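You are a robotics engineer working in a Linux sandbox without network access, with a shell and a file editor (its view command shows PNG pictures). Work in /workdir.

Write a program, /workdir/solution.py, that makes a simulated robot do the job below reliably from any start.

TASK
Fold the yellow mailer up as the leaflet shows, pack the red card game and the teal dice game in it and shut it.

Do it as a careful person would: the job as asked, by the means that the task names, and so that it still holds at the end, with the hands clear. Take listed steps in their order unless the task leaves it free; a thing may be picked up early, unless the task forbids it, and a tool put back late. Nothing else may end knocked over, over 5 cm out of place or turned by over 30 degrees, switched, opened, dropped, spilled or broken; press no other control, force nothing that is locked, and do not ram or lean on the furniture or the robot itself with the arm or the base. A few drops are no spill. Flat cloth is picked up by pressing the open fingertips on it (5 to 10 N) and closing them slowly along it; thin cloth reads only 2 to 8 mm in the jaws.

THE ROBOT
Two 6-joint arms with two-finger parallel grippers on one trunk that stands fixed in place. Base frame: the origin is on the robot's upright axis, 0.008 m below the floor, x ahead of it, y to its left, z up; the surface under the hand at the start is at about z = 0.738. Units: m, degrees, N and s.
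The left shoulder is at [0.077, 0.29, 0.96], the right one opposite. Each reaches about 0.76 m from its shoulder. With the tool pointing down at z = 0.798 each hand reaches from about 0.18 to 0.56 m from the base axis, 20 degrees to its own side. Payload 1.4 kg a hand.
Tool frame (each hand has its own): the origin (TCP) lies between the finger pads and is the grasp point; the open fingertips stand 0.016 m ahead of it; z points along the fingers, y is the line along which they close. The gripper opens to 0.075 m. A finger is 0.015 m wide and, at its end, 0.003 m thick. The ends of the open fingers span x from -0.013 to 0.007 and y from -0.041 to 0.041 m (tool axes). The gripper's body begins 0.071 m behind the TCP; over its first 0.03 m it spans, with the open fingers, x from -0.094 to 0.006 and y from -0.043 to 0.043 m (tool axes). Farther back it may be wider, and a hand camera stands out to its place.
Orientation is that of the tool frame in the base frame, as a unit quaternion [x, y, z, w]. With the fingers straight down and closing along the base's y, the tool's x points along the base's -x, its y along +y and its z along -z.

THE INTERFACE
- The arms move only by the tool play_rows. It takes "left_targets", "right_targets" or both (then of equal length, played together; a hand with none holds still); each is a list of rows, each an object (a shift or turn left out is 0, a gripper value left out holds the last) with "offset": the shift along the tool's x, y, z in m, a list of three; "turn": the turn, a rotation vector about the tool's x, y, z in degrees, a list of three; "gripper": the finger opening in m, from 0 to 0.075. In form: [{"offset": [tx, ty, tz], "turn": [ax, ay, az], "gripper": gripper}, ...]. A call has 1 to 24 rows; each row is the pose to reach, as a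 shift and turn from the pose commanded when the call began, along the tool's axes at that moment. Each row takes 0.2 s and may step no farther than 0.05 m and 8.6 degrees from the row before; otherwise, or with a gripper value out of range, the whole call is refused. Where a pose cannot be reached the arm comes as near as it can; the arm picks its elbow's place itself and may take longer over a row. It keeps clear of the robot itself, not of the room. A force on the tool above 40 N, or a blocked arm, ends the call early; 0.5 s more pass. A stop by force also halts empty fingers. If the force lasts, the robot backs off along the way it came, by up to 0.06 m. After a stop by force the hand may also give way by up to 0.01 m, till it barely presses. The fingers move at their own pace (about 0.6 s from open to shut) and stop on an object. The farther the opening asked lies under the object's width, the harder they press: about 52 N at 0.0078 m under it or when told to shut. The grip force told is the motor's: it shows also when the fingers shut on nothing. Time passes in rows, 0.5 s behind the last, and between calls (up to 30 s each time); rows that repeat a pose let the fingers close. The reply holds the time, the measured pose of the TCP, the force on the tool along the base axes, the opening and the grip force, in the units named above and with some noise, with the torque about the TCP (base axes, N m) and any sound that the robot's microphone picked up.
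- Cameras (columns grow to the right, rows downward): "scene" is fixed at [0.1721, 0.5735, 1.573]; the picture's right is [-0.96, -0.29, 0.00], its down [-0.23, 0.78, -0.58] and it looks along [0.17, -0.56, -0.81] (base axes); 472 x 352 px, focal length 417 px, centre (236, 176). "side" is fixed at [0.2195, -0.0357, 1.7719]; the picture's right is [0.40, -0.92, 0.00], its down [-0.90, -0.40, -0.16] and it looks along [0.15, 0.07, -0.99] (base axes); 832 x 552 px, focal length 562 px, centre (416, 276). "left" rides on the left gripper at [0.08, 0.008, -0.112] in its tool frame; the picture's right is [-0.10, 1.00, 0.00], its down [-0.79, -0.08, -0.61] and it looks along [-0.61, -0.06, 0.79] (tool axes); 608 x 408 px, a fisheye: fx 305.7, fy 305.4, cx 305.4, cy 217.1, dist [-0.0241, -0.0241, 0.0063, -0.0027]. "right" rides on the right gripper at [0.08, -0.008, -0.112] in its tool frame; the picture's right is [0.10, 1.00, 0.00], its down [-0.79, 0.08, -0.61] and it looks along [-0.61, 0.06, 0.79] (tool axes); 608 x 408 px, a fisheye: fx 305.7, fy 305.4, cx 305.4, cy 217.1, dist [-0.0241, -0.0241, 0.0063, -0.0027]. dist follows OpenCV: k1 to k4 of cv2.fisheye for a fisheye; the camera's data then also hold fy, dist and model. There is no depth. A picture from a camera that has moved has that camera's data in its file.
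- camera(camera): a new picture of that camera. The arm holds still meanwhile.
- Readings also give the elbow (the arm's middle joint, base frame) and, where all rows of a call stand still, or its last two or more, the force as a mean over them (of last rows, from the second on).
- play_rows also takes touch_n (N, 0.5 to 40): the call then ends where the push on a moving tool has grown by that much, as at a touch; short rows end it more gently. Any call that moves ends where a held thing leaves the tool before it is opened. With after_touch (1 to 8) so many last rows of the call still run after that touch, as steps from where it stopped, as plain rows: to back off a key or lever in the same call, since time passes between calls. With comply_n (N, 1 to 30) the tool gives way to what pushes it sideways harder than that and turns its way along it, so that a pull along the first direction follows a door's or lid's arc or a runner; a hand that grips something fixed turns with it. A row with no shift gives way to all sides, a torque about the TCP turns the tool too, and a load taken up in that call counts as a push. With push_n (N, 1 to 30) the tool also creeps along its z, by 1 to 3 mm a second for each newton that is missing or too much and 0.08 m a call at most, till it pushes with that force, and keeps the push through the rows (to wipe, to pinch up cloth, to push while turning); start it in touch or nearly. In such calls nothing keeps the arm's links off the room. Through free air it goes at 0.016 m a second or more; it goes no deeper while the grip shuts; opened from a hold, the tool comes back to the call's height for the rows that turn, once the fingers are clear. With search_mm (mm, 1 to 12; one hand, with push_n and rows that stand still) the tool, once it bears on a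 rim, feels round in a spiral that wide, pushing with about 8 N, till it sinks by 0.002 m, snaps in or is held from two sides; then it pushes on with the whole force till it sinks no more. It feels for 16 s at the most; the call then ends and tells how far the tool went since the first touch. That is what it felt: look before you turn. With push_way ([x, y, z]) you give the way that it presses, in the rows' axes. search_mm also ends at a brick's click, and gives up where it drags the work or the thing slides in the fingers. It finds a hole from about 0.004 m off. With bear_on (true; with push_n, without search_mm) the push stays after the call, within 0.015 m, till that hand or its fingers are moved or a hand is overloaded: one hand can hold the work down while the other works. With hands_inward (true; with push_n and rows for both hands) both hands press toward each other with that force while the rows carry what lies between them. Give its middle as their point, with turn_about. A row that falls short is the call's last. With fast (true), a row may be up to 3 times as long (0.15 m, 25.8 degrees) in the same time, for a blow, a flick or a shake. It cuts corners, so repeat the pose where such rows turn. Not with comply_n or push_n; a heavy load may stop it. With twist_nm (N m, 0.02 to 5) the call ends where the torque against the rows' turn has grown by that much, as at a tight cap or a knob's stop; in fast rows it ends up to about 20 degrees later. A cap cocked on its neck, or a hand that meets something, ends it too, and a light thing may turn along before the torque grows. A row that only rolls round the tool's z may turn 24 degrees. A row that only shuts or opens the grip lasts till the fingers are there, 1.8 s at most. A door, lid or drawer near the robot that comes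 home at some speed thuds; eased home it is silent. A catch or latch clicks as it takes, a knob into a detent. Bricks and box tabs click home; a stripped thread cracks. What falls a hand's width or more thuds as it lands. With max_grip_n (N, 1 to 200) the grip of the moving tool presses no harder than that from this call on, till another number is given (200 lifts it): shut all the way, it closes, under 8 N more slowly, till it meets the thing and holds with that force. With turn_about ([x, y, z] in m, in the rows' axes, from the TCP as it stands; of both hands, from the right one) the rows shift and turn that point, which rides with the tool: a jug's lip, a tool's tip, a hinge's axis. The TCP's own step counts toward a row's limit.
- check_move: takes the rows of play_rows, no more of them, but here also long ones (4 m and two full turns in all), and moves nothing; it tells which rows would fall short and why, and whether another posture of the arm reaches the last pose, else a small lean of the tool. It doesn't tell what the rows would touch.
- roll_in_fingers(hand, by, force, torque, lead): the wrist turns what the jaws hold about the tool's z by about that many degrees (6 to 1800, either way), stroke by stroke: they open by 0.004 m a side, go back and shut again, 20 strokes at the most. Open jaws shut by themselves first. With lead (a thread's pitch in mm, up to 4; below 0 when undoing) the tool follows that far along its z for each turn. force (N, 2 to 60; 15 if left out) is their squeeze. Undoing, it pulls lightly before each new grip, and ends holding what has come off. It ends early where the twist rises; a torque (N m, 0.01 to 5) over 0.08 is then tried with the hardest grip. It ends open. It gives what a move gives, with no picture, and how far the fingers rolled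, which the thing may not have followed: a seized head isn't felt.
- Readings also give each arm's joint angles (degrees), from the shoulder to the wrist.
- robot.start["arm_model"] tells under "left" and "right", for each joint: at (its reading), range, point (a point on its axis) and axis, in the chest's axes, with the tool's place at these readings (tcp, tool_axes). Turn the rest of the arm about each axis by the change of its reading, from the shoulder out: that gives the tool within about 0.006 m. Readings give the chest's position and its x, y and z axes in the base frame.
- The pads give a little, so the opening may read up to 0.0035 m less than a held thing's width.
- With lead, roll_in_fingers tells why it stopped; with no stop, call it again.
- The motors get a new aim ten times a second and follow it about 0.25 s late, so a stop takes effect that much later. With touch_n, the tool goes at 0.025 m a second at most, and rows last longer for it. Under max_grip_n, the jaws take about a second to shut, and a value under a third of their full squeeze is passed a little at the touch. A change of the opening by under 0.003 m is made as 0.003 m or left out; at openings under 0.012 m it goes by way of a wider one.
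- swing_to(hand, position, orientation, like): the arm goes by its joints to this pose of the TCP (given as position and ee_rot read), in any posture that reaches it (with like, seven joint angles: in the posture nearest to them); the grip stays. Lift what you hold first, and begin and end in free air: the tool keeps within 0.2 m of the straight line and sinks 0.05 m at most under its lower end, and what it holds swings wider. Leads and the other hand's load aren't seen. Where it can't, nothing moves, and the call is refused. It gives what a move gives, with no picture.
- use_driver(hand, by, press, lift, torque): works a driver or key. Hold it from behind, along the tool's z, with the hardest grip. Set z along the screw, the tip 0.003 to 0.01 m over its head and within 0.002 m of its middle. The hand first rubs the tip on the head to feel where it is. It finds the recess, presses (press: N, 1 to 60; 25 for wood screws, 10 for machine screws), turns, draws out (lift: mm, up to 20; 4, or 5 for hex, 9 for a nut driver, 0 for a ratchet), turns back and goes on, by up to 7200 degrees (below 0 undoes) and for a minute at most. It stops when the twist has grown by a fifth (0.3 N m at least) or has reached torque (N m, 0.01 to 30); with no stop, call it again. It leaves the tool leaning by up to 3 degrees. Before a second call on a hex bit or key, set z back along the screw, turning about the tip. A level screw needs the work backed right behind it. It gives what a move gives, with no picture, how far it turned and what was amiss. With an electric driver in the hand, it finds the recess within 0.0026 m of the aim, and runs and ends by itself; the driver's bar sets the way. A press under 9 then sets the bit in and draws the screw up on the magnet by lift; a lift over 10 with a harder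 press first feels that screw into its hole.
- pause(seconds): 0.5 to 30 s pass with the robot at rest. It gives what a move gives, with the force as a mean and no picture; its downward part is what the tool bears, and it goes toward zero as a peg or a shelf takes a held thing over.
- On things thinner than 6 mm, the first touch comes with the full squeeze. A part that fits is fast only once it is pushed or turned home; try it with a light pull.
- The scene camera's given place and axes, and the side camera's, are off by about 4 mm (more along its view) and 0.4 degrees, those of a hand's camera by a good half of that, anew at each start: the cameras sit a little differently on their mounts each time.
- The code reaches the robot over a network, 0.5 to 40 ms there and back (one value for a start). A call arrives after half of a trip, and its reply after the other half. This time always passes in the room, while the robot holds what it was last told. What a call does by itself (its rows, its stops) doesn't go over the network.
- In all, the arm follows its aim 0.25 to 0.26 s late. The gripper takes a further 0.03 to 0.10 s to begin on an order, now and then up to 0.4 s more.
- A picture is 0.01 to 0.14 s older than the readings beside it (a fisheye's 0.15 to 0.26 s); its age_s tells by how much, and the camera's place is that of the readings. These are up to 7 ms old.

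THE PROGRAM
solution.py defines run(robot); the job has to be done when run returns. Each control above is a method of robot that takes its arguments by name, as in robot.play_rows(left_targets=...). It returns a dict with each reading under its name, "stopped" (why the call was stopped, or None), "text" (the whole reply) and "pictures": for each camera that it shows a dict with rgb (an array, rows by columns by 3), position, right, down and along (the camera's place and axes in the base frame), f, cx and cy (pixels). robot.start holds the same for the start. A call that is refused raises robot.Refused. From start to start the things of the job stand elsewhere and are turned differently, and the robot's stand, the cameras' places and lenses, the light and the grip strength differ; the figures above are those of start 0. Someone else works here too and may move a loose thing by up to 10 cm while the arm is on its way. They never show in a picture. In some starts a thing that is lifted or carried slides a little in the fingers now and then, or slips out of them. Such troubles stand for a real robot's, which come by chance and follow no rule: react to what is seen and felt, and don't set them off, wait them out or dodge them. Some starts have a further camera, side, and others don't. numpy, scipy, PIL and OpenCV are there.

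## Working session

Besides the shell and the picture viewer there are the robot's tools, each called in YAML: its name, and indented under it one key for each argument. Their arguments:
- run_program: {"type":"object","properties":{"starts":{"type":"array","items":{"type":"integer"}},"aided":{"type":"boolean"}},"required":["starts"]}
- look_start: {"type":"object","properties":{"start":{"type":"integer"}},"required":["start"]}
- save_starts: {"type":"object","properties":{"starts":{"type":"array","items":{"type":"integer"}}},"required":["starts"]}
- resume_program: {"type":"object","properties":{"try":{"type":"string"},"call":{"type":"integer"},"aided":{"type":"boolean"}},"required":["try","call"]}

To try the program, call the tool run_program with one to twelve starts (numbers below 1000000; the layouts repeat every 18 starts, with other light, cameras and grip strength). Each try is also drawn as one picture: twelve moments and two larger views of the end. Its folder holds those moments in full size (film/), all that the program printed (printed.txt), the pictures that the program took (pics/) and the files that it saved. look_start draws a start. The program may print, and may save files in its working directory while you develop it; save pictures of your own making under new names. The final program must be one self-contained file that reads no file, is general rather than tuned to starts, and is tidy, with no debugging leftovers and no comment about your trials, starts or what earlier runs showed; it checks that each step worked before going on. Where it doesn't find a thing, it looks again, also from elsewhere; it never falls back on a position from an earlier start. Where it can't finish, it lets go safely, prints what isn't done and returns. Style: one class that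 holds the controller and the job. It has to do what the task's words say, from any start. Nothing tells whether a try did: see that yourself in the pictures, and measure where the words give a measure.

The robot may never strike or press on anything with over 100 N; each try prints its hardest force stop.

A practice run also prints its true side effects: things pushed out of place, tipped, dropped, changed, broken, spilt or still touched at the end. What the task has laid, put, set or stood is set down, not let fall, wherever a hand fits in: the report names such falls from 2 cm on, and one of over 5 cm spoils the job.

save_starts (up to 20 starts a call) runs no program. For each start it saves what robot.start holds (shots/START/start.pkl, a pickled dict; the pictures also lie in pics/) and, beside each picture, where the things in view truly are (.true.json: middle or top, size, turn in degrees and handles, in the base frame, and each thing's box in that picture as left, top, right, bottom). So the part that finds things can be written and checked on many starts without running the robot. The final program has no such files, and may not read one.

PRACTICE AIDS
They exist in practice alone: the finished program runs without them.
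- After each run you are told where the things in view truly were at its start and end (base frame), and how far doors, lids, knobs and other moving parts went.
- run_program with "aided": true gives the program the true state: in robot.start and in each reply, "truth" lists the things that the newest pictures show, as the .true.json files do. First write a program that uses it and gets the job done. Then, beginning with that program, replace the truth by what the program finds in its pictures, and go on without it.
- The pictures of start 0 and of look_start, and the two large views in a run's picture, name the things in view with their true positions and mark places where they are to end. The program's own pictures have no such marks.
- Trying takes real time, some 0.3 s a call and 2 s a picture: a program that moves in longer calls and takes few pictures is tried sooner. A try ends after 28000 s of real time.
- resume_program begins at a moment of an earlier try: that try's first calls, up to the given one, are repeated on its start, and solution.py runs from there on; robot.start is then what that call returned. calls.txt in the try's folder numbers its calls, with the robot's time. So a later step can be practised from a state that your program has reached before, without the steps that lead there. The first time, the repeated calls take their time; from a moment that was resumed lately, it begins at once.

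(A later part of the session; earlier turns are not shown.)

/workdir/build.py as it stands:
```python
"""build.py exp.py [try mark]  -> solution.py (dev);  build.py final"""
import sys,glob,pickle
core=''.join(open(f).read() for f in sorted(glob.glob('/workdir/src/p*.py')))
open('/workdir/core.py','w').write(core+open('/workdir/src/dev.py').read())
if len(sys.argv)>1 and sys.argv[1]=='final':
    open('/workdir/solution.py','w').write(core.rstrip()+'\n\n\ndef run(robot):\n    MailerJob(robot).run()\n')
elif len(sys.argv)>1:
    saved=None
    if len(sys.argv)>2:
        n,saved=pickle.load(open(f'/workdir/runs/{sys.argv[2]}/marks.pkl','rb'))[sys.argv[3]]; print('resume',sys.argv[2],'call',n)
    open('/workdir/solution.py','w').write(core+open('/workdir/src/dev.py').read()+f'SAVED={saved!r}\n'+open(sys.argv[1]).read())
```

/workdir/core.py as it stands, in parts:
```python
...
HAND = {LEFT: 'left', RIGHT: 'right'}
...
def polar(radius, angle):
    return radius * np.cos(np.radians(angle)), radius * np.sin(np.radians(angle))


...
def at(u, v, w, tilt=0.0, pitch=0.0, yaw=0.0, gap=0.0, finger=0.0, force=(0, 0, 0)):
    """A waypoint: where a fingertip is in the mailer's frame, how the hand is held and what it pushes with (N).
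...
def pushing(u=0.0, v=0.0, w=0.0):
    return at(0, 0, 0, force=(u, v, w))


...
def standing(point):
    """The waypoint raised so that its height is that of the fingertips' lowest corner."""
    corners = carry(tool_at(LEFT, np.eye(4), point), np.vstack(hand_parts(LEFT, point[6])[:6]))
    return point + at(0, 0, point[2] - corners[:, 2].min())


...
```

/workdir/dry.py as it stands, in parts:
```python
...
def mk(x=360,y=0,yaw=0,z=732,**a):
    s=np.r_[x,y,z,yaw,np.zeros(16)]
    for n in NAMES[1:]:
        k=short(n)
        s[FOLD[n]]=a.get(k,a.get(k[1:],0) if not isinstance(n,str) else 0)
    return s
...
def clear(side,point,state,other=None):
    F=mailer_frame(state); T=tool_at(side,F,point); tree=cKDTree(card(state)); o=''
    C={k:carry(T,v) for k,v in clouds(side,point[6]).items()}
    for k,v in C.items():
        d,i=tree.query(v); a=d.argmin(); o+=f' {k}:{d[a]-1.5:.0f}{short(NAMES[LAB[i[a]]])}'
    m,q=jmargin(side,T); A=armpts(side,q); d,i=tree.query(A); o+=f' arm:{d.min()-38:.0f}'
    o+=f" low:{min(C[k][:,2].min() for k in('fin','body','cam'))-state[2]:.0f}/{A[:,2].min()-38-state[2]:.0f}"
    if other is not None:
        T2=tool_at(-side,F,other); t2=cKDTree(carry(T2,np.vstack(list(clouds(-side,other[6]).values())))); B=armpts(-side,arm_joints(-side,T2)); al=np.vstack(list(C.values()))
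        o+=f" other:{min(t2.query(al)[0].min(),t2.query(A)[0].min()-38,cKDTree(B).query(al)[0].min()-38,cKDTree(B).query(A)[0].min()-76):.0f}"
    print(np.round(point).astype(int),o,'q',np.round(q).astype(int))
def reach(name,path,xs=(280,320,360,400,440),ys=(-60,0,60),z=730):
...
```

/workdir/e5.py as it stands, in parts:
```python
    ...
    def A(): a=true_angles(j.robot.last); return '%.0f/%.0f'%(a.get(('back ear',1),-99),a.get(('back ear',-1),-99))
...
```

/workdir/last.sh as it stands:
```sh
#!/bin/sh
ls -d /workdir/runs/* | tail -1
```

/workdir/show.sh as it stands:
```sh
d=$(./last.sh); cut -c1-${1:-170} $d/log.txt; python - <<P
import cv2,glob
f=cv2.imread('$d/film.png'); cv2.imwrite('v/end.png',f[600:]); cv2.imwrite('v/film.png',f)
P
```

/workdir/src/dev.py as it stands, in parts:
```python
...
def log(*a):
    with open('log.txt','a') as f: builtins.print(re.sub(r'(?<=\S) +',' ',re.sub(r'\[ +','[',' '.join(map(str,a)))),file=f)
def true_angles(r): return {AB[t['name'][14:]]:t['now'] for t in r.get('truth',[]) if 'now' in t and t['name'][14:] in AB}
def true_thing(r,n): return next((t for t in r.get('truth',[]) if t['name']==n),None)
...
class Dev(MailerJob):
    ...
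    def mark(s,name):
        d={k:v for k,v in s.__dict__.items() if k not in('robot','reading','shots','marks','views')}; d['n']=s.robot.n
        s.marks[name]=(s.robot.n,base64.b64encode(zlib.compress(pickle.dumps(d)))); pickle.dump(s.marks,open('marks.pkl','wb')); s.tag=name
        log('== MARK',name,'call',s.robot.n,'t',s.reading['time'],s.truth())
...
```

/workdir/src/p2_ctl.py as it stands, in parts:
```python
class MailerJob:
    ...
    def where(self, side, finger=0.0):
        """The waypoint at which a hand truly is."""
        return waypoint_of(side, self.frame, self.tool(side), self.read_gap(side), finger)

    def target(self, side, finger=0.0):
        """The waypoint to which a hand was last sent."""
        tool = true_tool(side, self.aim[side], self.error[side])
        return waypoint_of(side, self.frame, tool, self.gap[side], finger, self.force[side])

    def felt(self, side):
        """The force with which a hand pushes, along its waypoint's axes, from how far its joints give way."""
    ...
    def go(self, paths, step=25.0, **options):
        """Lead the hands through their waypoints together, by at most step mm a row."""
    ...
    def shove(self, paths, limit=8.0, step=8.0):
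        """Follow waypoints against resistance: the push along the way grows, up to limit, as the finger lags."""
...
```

```bash
cd /workdir && sed -i 's/print(np.round(point).astype(int),o,/print(np.round(point[:7]).astype(int),o,/' dry.py && cat > t.py <<'P'
from dry import *
for H in (at(-20,30,3,45,28,90),at(-30,30,3,35,40,90),at(-30,45,3,45,28,90),at(-30,45,3,45,28,60),at(-30,45,3,40,32,110),at(-30,20,3,40,35,75)):
    H=standing(H)
    for st in (mk(381,-54,-13,back=128),mk(360,0,0,back=128)): clear(1,H,st)
P
python t.py
```

```text
[-20  30   8  45  28  90   0]  tip:1floor fin:0lid body:-0lid cam:16Li arm:-11 low:11/115 q [ 42  38 135 -41  72 -41]
[-20  30   8  45  28  90   0]  tip:1floor fin:0lid body:-0lid cam:16Li arm:-13 low:11/115 q [ 44  34 150 -54  83 -31]
[-30  30   8  35  40  90   0]  tip:0floor fin:16floor body:5lid cam:24Lfe arm:-4 low:19/110 q [ 52  38 138 -48  94 -40]
[-30  30   8  35  40  90   0]  tip:0floor fin:16floor body:5lid cam:24Lfe arm:3 low:19/110 q [ 56  35 148 -52 107 -29]
[-30  45   8  45  28  90   0]  tip:0floor fin:8lid body:0lid cam:19Li arm:6 low:11/115 q [ 41  36 139 -43  70 -42]
[-30  45   8  45  28  90   0]  tip:0floor fin:8lid body:0lid cam:19Li arm:1 low:11/115 q [ 43  33 154 -57  82 -31]
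[-30  45   8  45  28  60   0]  tip:0floor fin:-0lid body:-0lid cam:23Lfe arm:14 low:5/118 q [ 37  36 136 -40  68 -14]
[-30  45   8  45  28  60   0]  tip:0floor fin:-0lid body:-0lid cam:23Lfe arm:10 low:5/118 q [ 38  32 152 -54  78  -5]
[-30  45   8  40  32 110   0]  tip:1floor fin:17floor body:22lid cam:33Li arm:-9 low:20/109 q [ 46  37 141 -47  80 -61]
[-30  45   8  40  32 110   0]  tip:1floor fin:17floor body:22lid cam:33Li arm:-5 low:20/109 q [ 50  34 154 -57  93 -49]
[-30  20   8  40  35  75   0]  tip:1floor fin:-1lid body:2lid cam:13Lfe arm:-12 low:9/117 q [ 48  37 136 -44  84 -24]
[-30  20   8  40  35  75   0]  tip:1floor fin:-1lid body:2lid cam:13Lfe arm:-9 low:9/117 q [ 51  33 148 -53  96 -14]
```

```bash
cd /workdir && cat > e4.py <<'P'
def experiment(j):
    j.VERB=True; W=-1
    H=standing(at(-15,20,3,40,32,100))
    p=standing(at(128,99,0,30,5,65,40,1))
    j.go({W:[p+at(0,0,80),p+at(0,0,12)],-W:[H+at(0,0,80),H+at(0,0,12)]})
    j.go({W:[p,p+pushing(w=-1.5)],-W:[H,H+pushing(w=-15)]},step=10)
    j.go({W:[p+at(-5,-7,0,force=(-2,0,-1.5)),p+at(-5,-7,0,force=(-6,0,-1.5))]},step=5)
    for a in (8,16,30,45,60,75):
        c,s=polar(1,a); T=min(a,7.4+.43*a)*.08
        q=at(66+57*c,92,p[2]+57*s,30+a/15,5+a*.3,min(90,65+a/2),40,1)
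        j.go({W:[q+pushing(-6*c-T*s,0,-6*s+T*c)]},step=5)
    j.mark('lifted')
    for a in (55,35):
        c,s=polar(1,a); q=at(66+57*c,92,p[2]+57*s,30+a/15,5+a*.3,min(90,65+a/2),40,1); j.go({W:[q]},step=8)
    j.go({W:[q+at(4,8,5),q+at(0,30,50)]},step=10); j.mark('pried')
    def arc(a,off=0):
        c,s=polar(1,a); return at(64+63*c+1.5*s+6,72+off,1.5+63*s-4*c,55,0)
    j.go({W:[at(125,175,70,55,0),at(125,175,14,55,0),at(125,135,14,55,0)]})
    for q in (at(125,110,14,55,0),at(125,90,16,55,0),arc(20)): j.go({W:[q]},step=10)
    j.mark('under')
    j.shove({W:[arc(a) for a in (35,50,65,80,95,110,120,120)]},limit=8)
    j.mark('up')
P
python build.py e4.py 012_start3 drag
```

```text
resume 012_start3 call 36
```

resume_program:
  try: "012_start3"
  call: 36
  aided: true

```text
start 3: the program ran to its end; ended at 72 s after 24 calls; force stops 0; side effects: mailer is still touched; picture: runs/020_start3/film.png
truly, at the start (base frame, m): yellow mailer middle [0.369, -0.066, 0.733], turned -104.0 degrees; red card game middle [0.392, 0.307, 0.743], turned 127.0 degrees; yellow mailer inside top [0.372, -0.067, 0.735], turned -104.0 degrees; teal dice game middle [0.482, -0.372, 0.744], turned -94.0 degrees; yellow mailer left front ear middle [0.307, 0.071, 0.733], turned to -0.0 degrees (shut 90.0, open 0.0); yellow mailer right outer wall middle [0.339, -0.186, 0.733], turned to 0.0 degrees (shut 90.0, open 0.0); yellow mailer right wall top middle [0.332, -0.218, 0.733], turned to 0.0 degrees (shut 90.0, open 0.0); yellow mailer left outer wall middle [0.398, 0.053, 0.733], turned to 0.0 degrees (shut 90.0, open 0.0); yellow mailer right back ear middle [0.43, -0.203, 0.733], turned to 0.0 degrees (shut 90.0, open 0.0); yellow mailer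 left wall top middle [0.405, 0.085, 0.733], turned to 0.0 degrees (shut 90.0, open 0.0); yellow mailer right inner wall middle [0.324, -0.249, 0.733], turned to 0.0 degrees (shut 90.0, open 0.0); yellow mailer left inner wall middle [0.413, 0.117, 0.733], turned to 0.0 degrees (shut 90.0, open 0.0); yellow mailer right front ear middle [0.251, -0.159, 0.733], turned to -0.0 degrees (shut 90.0, open 0.0); yellow mailer front wall middle [0.278, -0.044, 0.733], turned to 0.0 degrees (shut 90.0, open 0.0); yellow mailer back wall middle [0.46, -0.088, 0.733], turned to -0.0 degrees (shut 90.0, open 0.0); yellow mailer left back ear middle [0.486, 0.027, 0.733], turned to 0.0 degrees (shut 90.0, open 0.0)
truly, at the end (base frame, m): yellow mailer middle [0.378, -0.054, 0.733], turned -105.0 degrees; red card game middle [0.392, 0.307, 0.743], turned 127.0 degrees; yellow mailer inside top [0.382, -0.055, 0.735], turned -105.0 degrees; teal dice game middle [0.482, -0.372, 0.744], turned -94.0 degrees; yellow mailer front wall middle [0.289, -0.029, 0.733], turned to 0.0 degrees (shut 90.0, open 0.0); yellow mailer right outer wall middle [0.346, -0.173, 0.733], turned to 0.0 degrees (shut 90.0, open 0.0); yellow mailer right back ear middle [0.436, -0.193, 0.733], turned to 0.0 degrees (shut 90.0, open 0.0); yellow mailer left outer wall middle [0.411, 0.064, 0.733], turned to 0.1 degrees (shut 90.0, open 0.0); yellow mailer right wall top middle [0.337, -0.204, 0.733], turned to 0.0 degrees (shut 90.0, open 0.0); yellow mailer left front ear middle [0.321, 0.085, 0.733], turned to 0.0 degrees (shut 90.0, open 0.0); yellow mailer back wall middle [0.469, -0.079, 0.733], turned to -0.0 degrees (shut 90.0, open 0.0); yellow mailer left wall top middle [0.42, 0.096, 0.733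], turned to -0.0 degrees (shut 90.0, open 0.0); yellow mailer right inner wall middle [0.328, -0.236, 0.733], turned to -0.0 degrees (shut 90.0, open 0.0); yellow mailer left back ear middle [0.499, 0.036, 0.733], turned to 0.0 degrees (shut 90.0, open 0.0); yellow mailer right front ear middle [0.258, -0.144, 0.733], turned to 0.0 degrees (shut 90.0, open 0.0); yellow mailer right lid wing middle [0.531, -0.204, 0.733], turned to 0.0 degrees (shut 90.0, open 0.0)
truly, parts that move: yellow mailer left front ear turns from 90 (shut) to 0 (open) degrees: -0 at the start, -0 to -0 on the way, 0 at the end; yellow mailer right outer wall turns from 90 (shut) to 0 (open) degrees: 0 at the start, 0 to 0 on the way, 0 at the end; yellow mailer right wall top turns from 90 (shut) to 0 (open) degrees: 0 at the start, 0 to 0 on the way, 0 at the end; yellow mailer left outer wall turns from 90 (shut) to 0 (open) degrees: 0 at the start, 0 to 0.1 on the way, 0.1 at the end; yellow mailer right back ear turns from 90 (shut) to 0 (open) degrees: 0 at the start, 0 to 0.4 on the way, 0 at the end; yellow mailer left wall top turns from 90 (shut) to 0 (open) degrees: 0 at the start, 0 to 0 on the way, -0 at the end; yellow mailer right inner wall turns from 90 (shut) to 0 (open) degrees: 0 at the start, 0 to 0 on the way, -0 at the end; yellow mailer left inner wall turns from 90 (shut) to 0 (open) degrees: 0 at the start, 0 to 0 on the way, -0 at the end
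```

```bash
cd /workdir && ./show.sh
```

```text
 37 r[127 99 15] e[-1 0 0] F[0.1 0.1 -0. ] g40 l[-18 21 18] e[-3 1 -2] F[1. -0.6 -0.9] g0 M[381 -54 733] -13
 38 r[128 99 4] e[0 0 1] F[0.2 -0.4 -2.3] g40 l[-21 21 5] e[-6 1 -3] F[3.6 -1.9 -19.8] g0 
 39 r[121 96 3] e[-2 4 -1] F[-5.1 -1.9 -5.1] g41 
 40 r[117 97 4] e[-6 5 -7] F[-6.2 0.2 2.5] g41 M[380 -54 733] -14
 41 r[99 97 7] e[-22 5 -12] F[-4.8 1.1 4.4] g41 M[378 -54 733] -15
 42 r[68 101 7] e[-48 9 -25] F[-1.3 0.7 0.8] g40 
 43 r[51 107 10] e[-55 15 -34] F[-0.5 0.5 0.4] g40 
 44 r[40 110 13] e[-54 18 -40] F[-0.4 0.3 0.1] g40 
 45 r[31 113 16] e[-50 21 -42] F[-0.7 0.4 0.5] g40 
== MARK lifted call 45 t 51.1 M[378 -54 733] -15
 46 r[99 91 49] e[0 -1 -1] F[-0.2 0.5 0.5] g40 
 47 r[113 91 36] e[1 -1 0] F[0.1 0. -0.3] g40 
 48 r[111 122 84] e[-1 0 -2] F[-0.1 0.3 0.8] g40 
== MARK pried call 48 t 56.0 M[378 -54 733] -15
 49 r[121 135 11] e[-4 0 -3] F[0.1 0.1 -0.1] g0 
 50 r[123 110 12] e[-2 0 -2] F[-0.1 -0.1 -0.3] g0 
 51 r[122 91 13] e[-3 1 -3] F[-0.1 0. -0. ] g0 
 52 r[128 72 18] e[-2 0 -1] F[-0.5 0.3 -0.2] g0 
== MARK under call 52 t 63.8 M[378 -54 733] -15
 53 r[121 72 32] e[-1 0 -2] F[-0.3 0.1 -0.3] g0 
 54 r[109 72 46] e[-2 0 -1] F[-0. 0.1 -0.1] g0 
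 55 r[96 73 54] e[-2 1 -2] F[-0. -0.5 -0.5] g0 
 56 r[80 72 61] e[-3 0 -2] F[-0.2 -0.1 -0.5] g0 
 57 r[64 72 63] e[-2 0 -2] F[-0.2 0.6 0.1] g0 
 58 r[49 72 61] e[-1 0 -1] F[-0. -0. -0.2] g0 
 59 r[38 72 57] e[-2 0 -1] F[-0.1 0.2 -0.1] g0 
 60 r[38 72 57] e[-2 0 -1] F[-0.2 0.2 -0.1] g0 
== MARK up call 60 t 72.4 M[378 -54 733] -15
END t 72.4 calls 60 M[378 -54 733] -15
```

```bash
cd /workdir && cat >> src/dev.py <<'P'
def tframe(j):
    m=true_thing(j.robot.last,'yellow mailer'); j.state[:2]=np.array(m['centre'][:2])*1000; j.state[3]=m['yaw']+90
P
cat > e6.py <<'P'
def experiment(j):
    W=-1
    H=standing(at(-15,10,3,40,20,100))
    p=standing(at(128,99,0,30,5,65,40,1))
    j.go({W:[p+at(0,0,80),p+at(0,0,20)],-W:[H+at(0,0,80),H+at(0,0,12)]})
    j.go({-W:[H,H+pushing(w=-15)]},step=10)
    for o in ((30,5,65),(30,-10,90),(10,-10,90),(10,-22,90)):
      for N in (3,6):
        tframe(j); log(o,N); j.VERB=False
        p=standing(at(128 if o[2]<90 else 126,101,0,*o,40,1))
        j.go({W:[p+at(0,0,30),p+at(0,0,10)]}); j.VERB=True
        j.go({W:[p,p+pushing(w=-1.5)]},step=10)
        q=p+at(-6,-5,0)
        j.go({W:[q+pushing(-2,0,-1),q+pushing(-N,0,-.5)]},step=5)
        j.go({W:[q+at(0,0,5,force=(-N,0,1))]},step=4)
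        j.go({W:[q+at(-1,0,12,force=(-N,0,.7))]},step=4); j.VERB=False
        j.go({W:[q+at(0,0,12),q+at(4,4,20)]},step=8)
P
python build.py e6.py 012_start3 drag
```

```text
resume 012_start3 call 36
```

resume_program:
  try: "012_start3"
  call: 36
  aided: true

```text
start 3: the program ran to its end; ended at 99 s after 50 calls; force stops 0; side effects: mailer is still touched; picture: runs/021_start3/film.png
truly, at the start (base frame, m): yellow mailer middle [0.369, -0.066, 0.733], turned -104.0 degrees; red card game middle [0.392, 0.307, 0.743], turned 127.0 degrees; yellow mailer inside top [0.372, -0.067, 0.735], turned -104.0 degrees; teal dice game middle [0.482, -0.372, 0.744], turned -94.0 degrees; yellow mailer left front ear middle [0.307, 0.071, 0.733], turned to -0.0 degrees (shut 90.0, open 0.0); yellow mailer right outer wall middle [0.339, -0.186, 0.733], turned to 0.0 degrees (shut 90.0, open 0.0); yellow mailer right wall top middle [0.332, -0.218, 0.733], turned to 0.0 degrees (shut 90.0, open 0.0); yellow mailer left outer wall middle [0.398, 0.053, 0.733], turned to 0.0 degrees (shut 90.0, open 0.0); yellow mailer right back ear middle [0.43, -0.203, 0.733], turned to 0.0 degrees (shut 90.0, open 0.0); yellow mailer left wall top middle [0.405, 0.085, 0.733], turned to 0.0 degrees (shut 90.0, open 0.0); yellow mailer right inner wall middle [0.324, -0.249, 0.733], turned to 0.0 degrees (shut 90.0, open 0.0); yellow mailer left inner wall middle [0.413, 0.117, 0.733], turned to 0.0 degrees (shut 90.0, open 0.0); yellow mailer right front ear middle [0.251, -0.159, 0.733], turned to -0.0 degrees (shut 90.0, open 0.0); yellow mailer front wall middle [0.278, -0.044, 0.733], turned to 0.0 degrees (shut 90.0, open 0.0); yellow mailer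 back wall middle [0.46, -0.088, 0.733], turned to -0.0 degrees (shut 90.0, open 0.0); yellow mailer left back ear middle [0.486, 0.027, 0.733], turned to 0.0 degrees (shut 90.0, open 0.0)
truly, at the end (base frame, m): yellow mailer middle [0.382, -0.055, 0.733], turned -104.0 degrees; red card game middle [0.392, 0.307, 0.743], turned 127.0 degrees; yellow mailer inside top [0.386, -0.056, 0.735], turned -104.0 degrees; teal dice game middle [0.482, -0.372, 0.744], turned -94.0 degrees; yellow mailer right back ear middle [0.443, -0.193, 0.733], turned to -0.0 degrees (shut 90.0, open 0.0); yellow mailer front wall middle [0.291, -0.033, 0.733], turned to 0.0 degrees (shut 90.0, open 0.0); yellow mailer right lid wing middle [0.539, -0.201, 0.733], turned to -0.0 degrees (shut 90.0, open 0.0); yellow mailer left outer wall middle [0.411, 0.064, 0.733], turned to 0.1 degrees (shut 90.0, open 0.0); yellow mailer back wall middle [0.473, -0.078, 0.733], turned to 0.0 degrees (shut 90.0, open 0.0); yellow mailer right outer wall middle [0.352, -0.175, 0.733], turned to 0.0 degrees (shut 90.0, open 0.0); yellow mailer left front ear middle [0.32, 0.082, 0.733], turned to 0.0 degrees (shut 90.0, open 0.0); yellow mailer right wall top middle [0.344, -0.207, 0.733], turned to -0.0 degrees (shut 90.0, open 0.0); yellow mailer lid middle [0.562, -0.1, 0.733], turned to 0.0 degrees (shut 90.0, open 0.0); yellow mailer left wall top middle [0.419, 0.096, 0.733], turned to -0.0 degrees (shut 90.0, open 0.0); yellow mailer right inner wall middle [0.337, -0.238, 0.733], turned to -0.0 degrees (shut 90.0, open 0.0); yellow mailer left back ear middle [0.499, 0.038, 0.733], turned to 0.0 degrees (shut 90.0, open 0.0)
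truly, parts that move: yellow mailer left front ear turns from 90 (shut) to 0 (open) degrees: -0 at the start, -0 to -0 on the way, 0 at the end; yellow mailer right outer wall turns from 90 (shut) to 0 (open) degrees: 0 at the start, 0 to 0 on the way, 0 at the end; yellow mailer right wall top turns from 90 (shut) to 0 (open) degrees: 0 at the start, 0 to 0 on the way, -0 at the end; yellow mailer left outer wall turns from 90 (shut) to 0 (open) degrees: 0 at the start, 0 to 0.1 on the way, 0.1 at the end; yellow mailer right back ear turns from 90 (shut) to 0 (open) degrees: 0 at the start, 0 to 5.9 on the way, -0 at the end; yellow mailer left wall top turns from 90 (shut) to 0 (open) degrees: 0 at the start, 0 to 0 on the way, -0 at the end; yellow mailer right inner wall turns from 90 (shut) to 0 (open) degrees: 0 at the start, 0 to 0 on the way, -0 at the end; yellow mailer left inner wall turns from 90 (shut) to 0 (open) degrees: 0 at the start, 0 to 0 on the way, -0 at the end
```

```bash
cd /workdir && ./show.sh
```

```text
(30, 5, 65) 3
 40 r[127 101 3] e[-1 0 0] F[0.1 0. -1.3] g40 M[382 -55 733] -13
 41 r[120 98 4] e[-2 2 1] F[-2.4 -0.9 -2.4] g41 
 42 r[120 98 6] e[-2 2 -3] F[-2.6 -0.4 0.4] g41 back=1 Rbe=2
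 43 r[120 98 10] e[-1 2 -5] F[-3. -0.1 1.2] g41 back=4 Rbe=6
(30, 5, 65) 6
 46 r[126 102 4] e[-2 1 0] F[0.4 -0.3 -2.5] g40 back=0 Rbe=1
 47 r[121 99 3] e[-1 3 -1] F[-5.5 -1.2 -2.9] g41 
 48 r[118 98 4] e[-4 2 -4] F[-5.5 -0.4 0.4] g41 
 49 r[117 98 10] e[-4 2 -6] F[-5.8 0. 1.7] g41 back=5 Rbe=5
(30, -10, 90) 3
 52 r[125 102 4] e[-1 1 0] F[-0. 0.2 -0.8] g40 back=0 Rbe=1
 53 r[116 98 4] e[-4 2 1] F[-2.7 -0.4 -1.3] g41 
 54 r[117 96 7] e[-3 0 -1] F[-2.5 -0.1 0.3] g41 
 55 r[96 98 10] e[-23 2 -6] F[-0.3 0.2 0.9] g40 Rbe=0
(30, -10, 90) 6
 58 r[126 102 4] e[0 1 0] F[-0. -0.2 -1.4] g40 
 59 r[117 100 3] e[-3 4 0] F[-5.8 -1.1 -2.5] g41 
 60 r[115 96 6] e[-5 0 -2] F[-5.4 -0.1 0.7] g41 M[382 -55 733] -14
 61 r[73 103 8] e[-46 7 -7] F[-0.4 -0.2 0.9] g40 
(10, -10, 90) 3
 64 r[125 101 2] e[-1 0 0] F[0. -0. -0.9] g40 
 65 r[118 97 3] e[-2 1 1] F[-2.8 -0.1 -0.7] g41 
 66 r[102 97 8] e[-18 1 2] F[-0.6 0.1 -2. ] g40 
 67 r[96 101 9] e[-23 5 -4] F[-0.2 -0. -0.3] g40 
(10, -10, 90) 6
 70 r[126 102 2] e[0 1 1] F[-0. -0.1 -1.2] g40 
 71 r[117 99 2] e[-3 3 1] F[-5.6 -0.4 -1.2] g41 
 72 r[117 98 4] e[-3 2 -2] F[-5.6 -0.2 1.3] g41 
 73 r[73 105 10] e[-46 9 -3] F[-0.5 0. -0.8] g40 
(10, -22, 90) 3
 76 r[126 101 3] e[0 0 1] F[0. 0. -1.] g40 
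 77 r[118 98 4] e[-2 2 1] F[-2.9 -0.3 -1.1] g41 
 78 r[118 98 6] e[-2 2 -2] F[-2.9 -0.2 0.5] g41 
 79 r[93 102 13] e[-26 6 -2] F[0.6 -0.2 1.5] g40 
(10, -22, 90) 6
 82 r[125 103 3] e[-1 2 0] F[0.2 -0.2 -0.1] g40 
 83 r[117 99 3] e[-3 3 1] F[-5.8 -0.3 -1.6] g41 
 84 r[82 99 18] e[-38 3 11] F[-1.3 0.4 -2.1] g40 
 85 r[71 104 16] e[-48 8 2] F[0.8 -0.1 1.3] g40 
END t 98.7 calls 86 M[382 -55 733] -14
```

```bash
cd /workdir
cat > e6.py <<'P'
def experiment(j):
    W=-1
    H=standing(at(-15,10,3,40,20,100))
    p=standing(at(128,99,0,30,5,90))
    j.go({W:[p+at(0,0,80),p+at(0,0,20)],-W:[H+at(0,0,80),H+at(0,0,12)]})
    j.go({-W:[H,H+pushing(w=-15)]},step=10)
    for o,N in (((30,5,90),3),((30,5,90),6),((30,15,90),5),((30,25,90),6),((10,10,90),5),((30,10,90),5)):
        tframe(j); log(o,N); j.VERB=False
        p=standing(at(129,103,0,*o))
        j.go({W:[p+at(0,0,25),p+at(0,0,10),p,p+pushing(w=-1.5)]},step=10); j.VERB=True
        q=p+at(-7,-7,0)
        j.go({W:[q+pushing(-2,0,-1),q+pushing(-N,0,-.5)]},step=5)
        j.go({W:[q+at(0,0,5,force=(-N,0,1.3)),q+at(-1,0,12,force=(-N,0,1.3))]},step=4); j.VERB=False
        if o!=(30,10,90): j.go({W:[q+at(0,0,12),q+at(4,4,20)]},step=8)
    j.VERB=True
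    for a in (20,30,45,60,75):
        c,s=polar(1,a); T=1+min(a,7.4+.43*a)*.09
        q=at(65+57*c,96,p[2]+57*s,30+a/15,10+a*.3,90)
        j.go({W:[q+pushing(-6*c-T*s,0,-6*s+T*c)]},step=5)
    j.mark('lifted')
P
python build.py e6.py 012_start3 drag
```

```text
resume 012_start3 call 36
```

resume_program:
  try: "012_start3"
  call: 36
  aided: true

```text
start 3: the program ran to its end; ended at 86 s after 30 calls; force stops 0; side effects: mailer is still touched; picture: runs/022_start3/film.png
truly, at the start (base frame, m): yellow mailer middle [0.369, -0.066, 0.733], turned -104.0 degrees; red card game middle [0.392, 0.307, 0.743], turned 127.0 degrees; yellow mailer inside top [0.372, -0.067, 0.735], turned -104.0 degrees; teal dice game middle [0.482, -0.372, 0.744], turned -94.0 degrees; yellow mailer left front ear middle [0.307, 0.071, 0.733], turned to -0.0 degrees (shut 90.0, open 0.0); yellow mailer right outer wall middle [0.339, -0.186, 0.733], turned to 0.0 degrees (shut 90.0, open 0.0); yellow mailer right wall top middle [0.332, -0.218, 0.733], turned to 0.0 degrees (shut 90.0, open 0.0); yellow mailer left outer wall middle [0.398, 0.053, 0.733], turned to 0.0 degrees (shut 90.0, open 0.0); yellow mailer right back ear middle [0.43, -0.203, 0.733], turned to 0.0 degrees (shut 90.0, open 0.0); yellow mailer left wall top middle [0.405, 0.085, 0.733], turned to 0.0 degrees (shut 90.0, open 0.0); yellow mailer right inner wall middle [0.324, -0.249, 0.733], turned to 0.0 degrees (shut 90.0, open 0.0); yellow mailer left inner wall middle [0.413, 0.117, 0.733], turned to 0.0 degrees (shut 90.0, open 0.0); yellow mailer right front ear middle [0.251, -0.159, 0.733], turned to -0.0 degrees (shut 90.0, open 0.0); yellow mailer front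 wall middle [0.278, -0.044, 0.733], turned to 0.0 degrees (shut 90.0, open 0.0); yellow mailer back wall middle [0.46, -0.088, 0.733], turned to -0.0 degrees (shut 90.0, open 0.0); yellow mailer left back ear middle [0.486, 0.027, 0.733], turned to 0.0 degrees (shut 90.0, open 0.0)
truly, at the end (base frame, m): yellow mailer middle [0.382, -0.056, 0.733], turned -103.0 degrees; red card game middle [0.392, 0.307, 0.743], turned 127.0 degrees; yellow mailer inside top [0.386, -0.056, 0.735], turned -103.0 degrees; teal dice game middle [0.482, -0.372, 0.744], turned -94.0 degrees; yellow mailer right outer wall middle [0.353, -0.175, 0.733], turned to -0.0 degrees (shut 90.0, open 0.0); yellow mailer right wall top middle [0.346, -0.207, 0.733], turned to 0.0 degrees (shut 90.0, open 0.0); yellow mailer right inner wall middle [0.338, -0.239, 0.733], turned to -0.0 degrees (shut 90.0, open 0.0); yellow mailer front wall middle [0.291, -0.034, 0.733], turned to 0.0 degrees (shut 90.0, open 0.0); yellow mailer right back ear middle [0.444, -0.192, 0.733], turned to 0.0 degrees (shut 90.0, open 0.0); yellow mailer left outer wall middle [0.411, 0.064, 0.733], turned to 0.0 degrees (shut 90.0, open 0.0); yellow mailer right front ear middle [0.265, -0.149, 0.733], turned to 0.0 degrees (shut 90.0, open 0.0); yellow mailer back wall middle [0.473, -0.077, 0.733], turned to -0.0 degrees (shut 90.0, open 0.0); yellow mailer left front ear middle [0.32, 0.081, 0.733], turned to 0.0 degrees (shut 90.0, open 0.0); yellow mailer left wall top middle [0.418, 0.096, 0.733], turned to -0.0 degrees (shut 90.0, open 0.0); yellow mailer left back ear middle [0.499, 0.038, 0.733], turned to 0.0 degrees (shut 90.0, open 0.0); yellow mailer left inner wall middle [0.426, 0.127, 0.733],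 turned to -0.0 degrees (shut 90.0, open 0.0)
truly, parts that move: yellow mailer left front ear turns from 90 (shut) to 0 (open) degrees: -0 at the start, -0 to -0 on the way, 0 at the end; yellow mailer right outer wall turns from 90 (shut) to 0 (open) degrees: 0 at the start, 0 to 0 on the way, -0 at the end; yellow mailer right wall top turns from 90 (shut) to 0 (open) degrees: 0 at the start, 0 to 0 on the way, 0 at the end; yellow mailer left outer wall turns from 90 (shut) to 0 (open) degrees: 0 at the start, 0 to 0 on the way, 0 at the end; yellow mailer right back ear turns from 90 (shut) to 0 (open) degrees: 0 at the start, 0 to 3.1 on the way, 0 at the end; yellow mailer left wall top turns from 90 (shut) to 0 (open) degrees: 0 at the start, 0 to 0 on the way, -0 at the end; yellow mailer right inner wall turns from 90 (shut) to 0 (open) degrees: 0 at the start, 0 to 0 on the way, -0 at the end; yellow mailer left inner wall turns from 90 (shut) to 0 (open) degrees: 0 at the start, 0 to 0 on the way, -0 at the end
```

```bash
cd /workdir && ./show.sh
```

```text
(30, 5, 90) 3
 40 r[120 100 4] e[-2 4 0] F[-2.1 -1.4 -3.4] g0 M[382 -55 733] -13
 41 r[107 95 11] e[-14 -1 -4] F[-1.1 0.3 0.6] g0 lid=-0 Rbe=1
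(30, 5, 90) 6
 44 r[121 100 2] e[-1 4 -1] F[-5.1 -1.7 -4.1] g0 
 45 r[117 99 11] e[-4 3 -5] F[-5.6 -0.5 1.3] g0 back=6 Rbe=3
(30, 15, 90) 5
 48 r[123 102 2] e[1 6 -1] F[-4.1 -1.9 -3. ] g0 back=0 lid=0 Rbe=1
 49 r[102 96 7] e[-19 0 -9] F[-2.4 0.2 1. ] g0 Rbe=0
(30, 25, 90) 6
 52 r[122 104 2] e[0 8 -2] F[-6.1 -1.5 -0.8] g0 
 53 r[104 97 7] e[-17 1 -9] F[-3.4 -0. 1. ] g0 
(10, 10, 90) 5
 56 r[121 101 1] e[-1 5 0] F[-4.6 -1. -1.6] g0 
 57 r[94 102 6] e[-27 6 -8] F[-0.7 -0.4 -2.2] g0 
(30, 10, 90) 5
 60 r[122 101 3] e[0 5 -1] F[-4.2 -1.6 -3.4] g0 
 61 r[98 96 8] e[-23 0 -8] F[-1.6 -0. 0.1] g0 Rbe=1 M[382 -56 733] -13
 62 r[79 98 7] e[-39 2 -16] F[-1. -0.2 -2.2] g0 Rbe=0
 63 r[66 102 7] e[-48 6 -25] F[-1. 0.4 -0.1] g0 
 64 r[44 110 7] e[-61 14 -37] F[0.2 -0.2 -0.5] g0 
 65 r[29 116 9] e[-64 20 -44] F[0.2 -0.3 -0.7] g0 
 66 r[14 121 9] e[-66 25 -50] F[-0.3 0.3 0.7] g0 
== MARK lifted call 66 t 86.2 M[382 -56 733] -13
END t 86.2 calls 66 M[382 -56 733] -13
```

```bash
cd /workdir && cat > e6.py <<'P'
def experiment(j):
    W=-1
    H=standing(at(-15,10,3,40,20,100))
    p=standing(at(128,99,0,30,5,90))
    j.go({W:[p+at(0,0,80),p+at(0,0,20)],-W:[H+at(0,0,80),H+at(0,0,12)]})
    j.go({-W:[H,H+pushing(w=-15)]},step=10)
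    for o,N in (((30,5,65,40,1),5),((10,-10,90,40,1),5),((30,10,90,0,0),5),((30,0,90,0,0),5),((30,-8,90,0,0),5),((0,0,90,0,0),5),((0,4,0,0,0),5)):
        tframe(j); out=f'{o}'
        p=standing(at(129 if o[2] else 133,103 if o[2] else 113,0,*o))
        j.go({W:[p+at(0,0,25),p+at(0,0,10),p,p+pushing(w=-1.5)]},step=10)
        q=p+at(-7,-5 if o[2] else 0,0)
        def rep():
            x=j.where(W,o[4])-q; A=true_angles(j.robot.last); return f" |u{x[0]:.0f} w{x[2]:.1f} T{j.felt(W)[2]:.1f} b{A['back']:.1f} e{A['back ear',W]:.1f}"
        out+=' touch %.1f'%(j.where(W,o[4])-q)[2]
        j.go({W:[q+pushing(-2,0,-1),q+pushing(-N,0,-1)]},step=5); out+=rep()
        for w in (0,2,4,6,9,14):
            j.go({W:[q+at(0,0,w,force=(-N,0,1))]},step=4); out+=rep()
            if (j.where(W,o[4])-q)[0]<-12: break
        j.go({W:[q+at(0,0,12),q+at(4,4,20)]},step=8); log(out)
P
python build.py e6.py 012_start3 drag
```

```text
resume 012_start3 call 36
```

resume_program:
  try: "012_start3"
  call: 36
  aided: true

```text
start 3: the program ran to its end; ended at 114 s after 61 calls; force stops 0; side effects: mailer is still touched; picture: runs/023_start3/film.png
truly, at the start (base frame, m): yellow mailer middle [0.369, -0.066, 0.733], turned -104.0 degrees; red card game middle [0.392, 0.307, 0.743], turned 127.0 degrees; yellow mailer inside top [0.372, -0.067, 0.735], turned -104.0 degrees; teal dice game middle [0.482, -0.372, 0.744], turned -94.0 degrees; yellow mailer left front ear middle [0.307, 0.071, 0.733], turned to -0.0 degrees (shut 90.0, open 0.0); yellow mailer right outer wall middle [0.339, -0.186, 0.733], turned to 0.0 degrees (shut 90.0, open 0.0); yellow mailer right wall top middle [0.332, -0.218, 0.733], turned to 0.0 degrees (shut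 90.0, open 0.0); yellow mailer left outer wall middle [0.398, 0.053, 0.733], turned to 0.0 degrees (shut 90.0, open 0.0); yellow mailer right back ear middle [0.43, -0.203, 0.733], turned to 0.0 degrees (shut 90.0, open 0.0); yellow mailer left wall top middle [0.405, 0.085, 0.733], turned to 0.0 degrees (shut 90.0, open 0.0); yellow mailer right inner wall middle [0.324, -0.249, 0.733], turned to 0.0 degrees (shut 90.0, open 0.0); yellow mailer left inner wall middle [0.413, 0.117, 0.733], turned to 0.0 degrees (shut 90.0, open 0.0); yellow mailer right front ear middle [0.251, -0.159, 0.733], turned to -0.0 degrees (shut 90.0, open 0.0); yellow mailer front wall middle [0.278, -0.044, 0.733], turned to 0.0 degrees (shut 90.0, open 0.0); yellow mailer back wall middle [0.46, -0.088, 0.733], turned to -0.0 degrees (shut 90.0, open 0.0); yellow mailer left back ear middle [0.486, 0.027, 0.733], turned to 0.0 degrees (shut 90.0, open 0.0)
truly, at the end (base frame, m): yellow mailer middle [0.382, -0.056, 0.733], turned -104.0 degrees; red card game middle [0.392, 0.307, 0.743], turned 127.0 degrees; yellow mailer inside top [0.385, -0.057, 0.735], turned -104.0 degrees; teal dice game middle [0.482, -0.372, 0.744], turned -94.0 degrees; yellow mailer right back ear middle [0.443, -0.193, 0.734], turned to 0.5 degrees (shut 90.0, open 0.0); yellow mailer right lid wing middle [0.538, -0.201, 0.734], turned to 1.0 degrees (shut 90.0, open 0.0); yellow mailer front wall middle [0.291, -0.033, 0.733], turned to 0.0 degrees (shut 90.0, open 0.0); yellow mailer left outer wall middle [0.411, 0.064, 0.733], turned to 0.0 degrees (shut 90.0, open 0.0); yellow mailer back wall middle [0.473, -0.078, 0.733], turned to -0.0 degrees (shut 90.0, open 0.0); yellow mailer left front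 ear middle [0.321, 0.082, 0.733], turned to 0.0 degrees (shut 90.0, open 0.0); yellow mailer right outer wall middle [0.352, -0.175, 0.733], turned to 0.0 degrees (shut 90.0, open 0.0); yellow mailer lid middle [0.562, -0.1, 0.733], turned to 0.1 degrees (shut 90.0, open 0.0); yellow mailer left wall top middle [0.419, 0.096, 0.733], turned to -0.0 degrees (shut 90.0, open 0.0); yellow mailer right wall top middle [0.344, -0.207, 0.733], turned to -0.0 degrees (shut 90.0, open 0.0); yellow mailer left back ear middle [0.5, 0.037, 0.733], turned to 0.0 degrees (shut 90.0, open 0.0); yellow mailer right inner wall middle [0.336, -0.238, 0.733], turned to -0.0 degrees (shut 90.0, open 0.0)
truly, parts that move: yellow mailer left front ear turns from 90 (shut) to 0 (open) degrees: -0 at the start, -0 to -0 on the way, 0 at the end; yellow mailer right outer wall turns from 90 (shut) to 0 (open) degrees: 0 at the start, 0 to 0 on the way, 0 at the end; yellow mailer right wall top turns from 90 (shut) to 0 (open) degrees: 0 at the start, 0 to 0 on the way, -0 at the end; yellow mailer left outer wall turns from 90 (shut) to 0 (open) degrees: 0 at the start, 0 to 0.1 on the way, 0 at the end; yellow mailer right back ear turns from 90 (shut) to 0 (open) degrees: 0 at the start, 0 to 6.9 on the way, 0.5 at the end; yellow mailer left wall top turns from 90 (shut) to 0 (open) degrees: 0 at the start, 0 to 0 on the way, -0 at the end; yellow mailer right inner wall turns from 90 (shut) to 0 (open) degrees: 0 at the start, 0 to 0 on the way, -0 at the end; yellow mailer left inner wall turns from 90 (shut) to 0 (open) degrees: 0 at the start, 0 to 0 on the way, -0 at the end
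```

```bash
cd /workdir && ./show.sh 260
```

```text
(30, 5, 65, 40, 1) touch 0.2 |u-1 w-0.8 T-3.0 b-0.0 e0.0 |u-3 w0.6 T-1.4 b0.0 e1.2 |u-4 w0.9 T-0.5 b-0.0 e1.0 |u-4 w1.0 T0.2 b0.0 e1.0 |u-3 w1.6 T0.7 b0.3 e1.5 |u-4 w4.3 T1.0 b2.5 e3.6 |u-4 w7.9 T1.5 b5.1 e6.9
(10, -10, 90, 40, 1) touch 1.6 |u-3 w0.7 T-2.0 b0.0 e0.3 |u-6 w2.1 T-1.0 b-0.0 e0.3 |u-6 w2.3 T-0.4 b-0.0 e0.3 |u-6 w2.5 T-0.1 b-0.0 e0.3 |u-16 w5.5 T-1.5 b-0.0 e-0.0
(30, 10, 90, 0, 0) touch -0.5 |u-1 w-1.3 T-3.1 b-0.0 e0.0 |u-3 w0.5 T-1.2 b-0.0 e0.0 |u-3 w0.4 T-0.1 b0.0 e0.0 |u-3 w1.0 T0.6 b0.7 e0.0 |u-3 w2.4 T1.0 b2.0 e0.5 |u-4 w4.8 T1.0 b3.4 e2.0 |u-28 w5.6 T-1.4 b-0.0 e0.7
(30, 0, 90, 0, 0) touch 0.3 |u-2 w-0.3 T-2.7 b-0.0 e0.7 |u-2 w0.7 T-0.6 b-0.0 e0.7 |u-2 w1.1 T-0.1 b-0.0 e0.7 |u-2 w1.3 T0.7 b0.3 e0.7 |u-3 w3.2 T0.7 b2.1 e0.9 |u-3 w5.3 T1.1 b3.9 e1.7 |u-3 w9.7 T1.7 b6.7 e6.7
(30, -8, 90, 0, 0) touch 0.3 |u-1 w0.2 T-2.8 b-0.0 e0.3 |u-3 w1.8 T-0.2 b-0.0 e0.3 |u-3 w2.0 T0.3 b-0.0 e0.3 |u-3 w2.3 T0.8 b-0.0 e0.3 |u-29 w6.7 T-1.6 b-0.0 e0.0
(0, 0, 90, 0, 0) touch 0.5 |u0 w0.8 T-2.1 b-0.0 e0.0 |u-2 w1.8 T-0.9 b0.1 e0.4 |u-2 w1.8 T-0.2 b0.1 e0.4 |u-2 w1.9 T0.4 b0.1 e0.4 |u-2 w3.6 T0.7 b1.6 e0.4 |u-2 w4.9 T1.6 b3.0 e0.4 |u-3 w7.3 T2.4 b5.3 e0.5
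(0, 4, 0, 0, 0) touch -0.1 |u-3 w0.3 T-1.9 b-0.0 e0.7 |u-3 w1.2 T-0.1 b0.0 e0.7 |u-3 w1.3 T0.6 b0.0 e0.7 |u-3 w1.5 T1.3 b0.2 e0.7 |u-3 w3.2 T1.3 b1.8 e0.8 |u-3 w4.7 T2.0 b2.9 e2.0 |u-3 w8.3 T2.7 b4.5 e6.2
END t 114.0 calls 97 Rbe=1 Rw=1 M[382 -56 733] -14
```

```bash
cd /workdir
cat > e6.py <<'P'
def experiment(j):
    W=-1; tframe(j)
    H=standing(at(30,10,3,35,0,90))
    def arc(a,sg=1,r=46):
        c,s=polar(1,a); return at(88,90+r*c+4.5*s*sg,1.5+r*s-2*c*sg,0 if sg<0 else np.interp(a,(50,120),(45,10)),5)
    j.go({h:[j.target(h)+at(0,30,100)] for h in HAND})
    j.go({W:[arc(90,-1)+at(0,0,50),arc(90,-1)],-W:[H+at(0,0,80),H+at(0,0,12)]})
    j.go({-W:[H,H+pushing(w=-15)]},step=10)
    def A(): return '%.1f'%true_angles(j.robot.last)[('back ear',W)]
    def F(a): return '(%.1f)'%(j.felt(W)@np.array([0,*polar(1,a+90)]))
    o=A()
    for a in (52,40,25,3):
        j.go({W:[arc(x,-1) for x in np.linspace(75,a,5)]},step=8); o+=' | '+A()+F(a)
        j.go({W:[arc(x,-1) for x in np.linspace(a,75,5)]},step=12); o+='>'+A()
    log(o)
    j.go({W:[at(88,170,40,30,5),at(88,165,6,48,5),at(88,143,5,48,5)]},step=12)
    o=''
    for a in (20,40,60,80,100,120,140,160,175):
        t=np.array([0,*polar(1,a+90)])
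        j.go({W:[arc(a-10)+pushing(*t*(.5+a/60)),arc(a)+pushing(*t*(.5+a/60))]},step=8); o+=f' | {a}:'+A()+F(a)
    j.go({W:[arc(x) for x in np.linspace(175,60,8)]},step=12); o+='>'+A()
    log(o)
P
python build.py e6.py 019_start7 ears
```

```text
resume 019_start7 call 36
```

resume_program:
  try: "019_start7"
  call: 36
  aided: true

```text
start 7: the program ran to its end; ended at 94 s after 22 calls; force stops 0; side effects: mailer is still touched; picture: runs/024_start7/film.png
truly, at the start (base frame, m): yellow mailer middle [0.279, -0.027, 0.734], turned -79.0 degrees; red card game middle [0.395, 0.32, 0.744], turned -63.0 degrees; yellow mailer inside top [0.283, -0.026, 0.736], turned -79.0 degrees; teal dice game middle [0.345, -0.326, 0.745], turned -104.0 degrees; yellow mailer right wall top middle [0.309, -0.18, 0.734], turned to 0.0 degrees (shut 90.0, open 0.0); yellow mailer right inner wall middle [0.315, -0.212, 0.734], turned to 0.0 degrees (shut 90.0, open 0.0); yellow mailer right outer wall middle [0.303, -0.148, 0.734], turned to 0.0 degrees (shut 90.0, open 0.0); yellow mailer right back ear middle [0.392, -0.126, 0.734], turned to 0.0 degrees (shut 90.0, open 0.0); yellow mailer left back ear middle [0.348, 0.107, 0.734], turned to 0.0 degrees (shut 90.0, open 0.0); yellow mailer left outer wall middle [0.256, 0.094, 0.734], turned to 0.0 degrees (shut 90.0, open 0.0); yellow mailer left wall top middle [0.25, 0.126, 0.734], turned to 0.0 degrees (shut 90.0, open 0.0); yellow mailer right front ear middle [0.211, -0.161, 0.734], turned to -0.0 degrees (shut 90.0, open 0.0); yellow mailer left inner wall middle [0.244, 0.158, 0.734], turned to 0.0 degrees (shut 90.0, open 0.0); yellow mailer right lid wing middle [0.483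, -0.093, 0.734], turned to 0.0 degrees (shut 90.0, open 0.0); yellow mailer back wall middle [0.371, -0.009, 0.734], turned to -0.0 degrees (shut 90.0, open 0.0); yellow mailer left lid wing middle [0.443, 0.111, 0.734], turned to 0.0 degrees (shut 90.0, open 0.0)
truly, at the end (base frame, m): yellow mailer middle [0.279, 0.014, 0.734], turned -66.0 degrees; red card game middle [0.395, 0.32, 0.744], turned -63.0 degrees; yellow mailer inside top [0.283, 0.016, 0.736], turned -66.0 degrees; teal dice game middle [0.345, -0.326, 0.745], turned -104.0 degrees; yellow mailer right back ear middle [0.399, -0.029, 0.763], turned to 93.1 degrees (shut 90.0, open 0.0); yellow mailer back wall middle [0.365, 0.053, 0.734], turned to -0.0 degrees (shut 90.0, open 0.0); yellow mailer right outer wall middle [0.329, -0.098, 0.734], turned to 0.0 degrees (shut 90.0, open 0.0); yellow mailer right wall top middle [0.343, -0.128, 0.734], turned to 0.0 degrees (shut 90.0, open 0.0); yellow mailer left outer wall middle [0.229, 0.127, 0.734], turned to 0.0 degrees (shut 90.0, open 0.0); yellow mailer left back ear middle [0.316, 0.159, 0.744], turned to 19.7 degrees (shut 90.0, open 0.0); yellow mailer right lid wing middle [0.492, -0.004, 0.734], turned to 0.1 degrees (shut 90.0, open 0.0); yellow mailer right inner wall middle [0.356, -0.157, 0.734], turned to 0.0 degrees (shut 90.0, open 0.0); yellow mailer front wall middle [0.194, -0.023, 0.734], turned to -0.0 degrees (shut 90.0, open 0.0); yellow mailer left wall top middle [0.216, 0.157, 0.734], turned to 0.0 degrees (shut 90.0, open 0.0); yellow mailer left front ear middle [0.147, 0.085, 0.734], turned to 0.1 degrees (shut 90.0, open 0.0); yellow mailer lid middle [0.449, 0.09, 0.734], turned to 0.0 degrees (shut 90.0, open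 0.0)
truly, parts that move: yellow mailer right wall top turns from 90 (shut) to 0 (open) degrees: 0 at the start, 0 to 0 on the way, 0 at the end; yellow mailer right inner wall turns from 90 (shut) to 0 (open) degrees: 0 at the start, 0 to 0 on the way, 0 at the end; yellow mailer right outer wall turns from 90 (shut) to 0 (open) degrees: 0 at the start, 0 to 0 on the way, 0 at the end; yellow mailer right back ear turns from 90 (shut) to 0 (open) degrees: 0 at the start, 0 to 172 on the way, 93.1 at the end; yellow mailer left back ear turns from 90 (shut) to 0 (open) degrees: 0 at the start, 0 to 51.6 on the way, 19.7 at the end; yellow mailer left outer wall turns from 90 (shut) to 0 (open) degrees: 0 at the start, 0 to 0 on the way, 0 at the end; yellow mailer left wall top turns from 90 (shut) to 0 (open) degrees: 0 at the start, 0 to 0 on the way, 0 at the end; yellow mailer right front ear turns from 90 (shut) to 0 (open) degrees: -0 at the start, -0 to -0 on the way, 0 at the end
```

```bash
cd /workdir && ./show.sh 260
```

```text
60.8 | 48.9(0.9)>48.9 | 41.5(-0.6)>46.4 | 25.6(-0.8)>45.6 | 3.4(-0.8)>25.8
 | 20:29.2(-0.0) | 40:45.2(0.1) | 60:62.8(0.4) | 80:83.2(0.7) | 100:104.1(0.7) | 120:125.1(1.2) | 140:146.4(1.5) | 160:168.7(1.5) | 175:172.0(5.1)>93.1
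END t 93.7 calls 58 Lbe=20 Rbe=93 M[279 14 734] 24
```

```bash
cd /workdir
cat > e4.py <<'P'
def experiment(j):
    j.VERB=True; W=-1
    H=standing(at(-15,20,3,40,30,100))
    p=standing(at(128,102,0,22,0,90))
    j.go({W:[p+at(0,0,80),p+at(0,0,12)],-W:[H+at(0,0,80),H+at(0,0,12)]})
    j.go({W:[p,p+pushing(w=-1)],-W:[H,H+pushing(w=-13)]},step=10)
    q=p+at(-5,-5,0)
    j.go({W:[q+pushing(-2,0,-.5),q+pushing(-6,0,-.5),q+pushing(-6,0,0),q+pushing(-6,0,.3),q+pushing(-6,0,.6),q+pushing(-6,0,1)]},step=5)
    def arc(a,N=0,T=0):
        c,s=polar(1,a); return at(67+56*c,97,p[2]+56*s,22+a/8,min(a*.7,28),90,force=(-N*c-T*s,0,-N*s+T*c))
    for a in (8,16,30,45,60,78):
        j.go({W:[arc(a,6,1.2+min(a,17+.4*a)*.04)]},step=5)
    j.mark('lifted')
    j.go({W:[arc(78),arc(55),arc(35),arc(30)+at(5,8,5),arc(30)+at(0,30,50)]},step=8); j.mark('pried')
    def arc(a,off=0):
        c,s=polar(1,a); return at(64+63*c+1.5*s+6,72+off,1.5+63*s-4*c,55,0)
    j.go({W:[at(128,175,70,55,0),at(128,175,9,55,0),at(130,135,9,55,0)]})
    for q in (at(132,110,9,55,0),at(132,90,10,55,0),arc(16)): j.go({W:[q]},step=10)
    j.mark('under')
    j.shove({W:[arc(a) for a in (35,50,65,80,95,110,120,120)]},limit=8)
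    j.mark('up')
P
python build.py e4.py 012_start3 drag
```

```text
resume 012_start3 call 36
```

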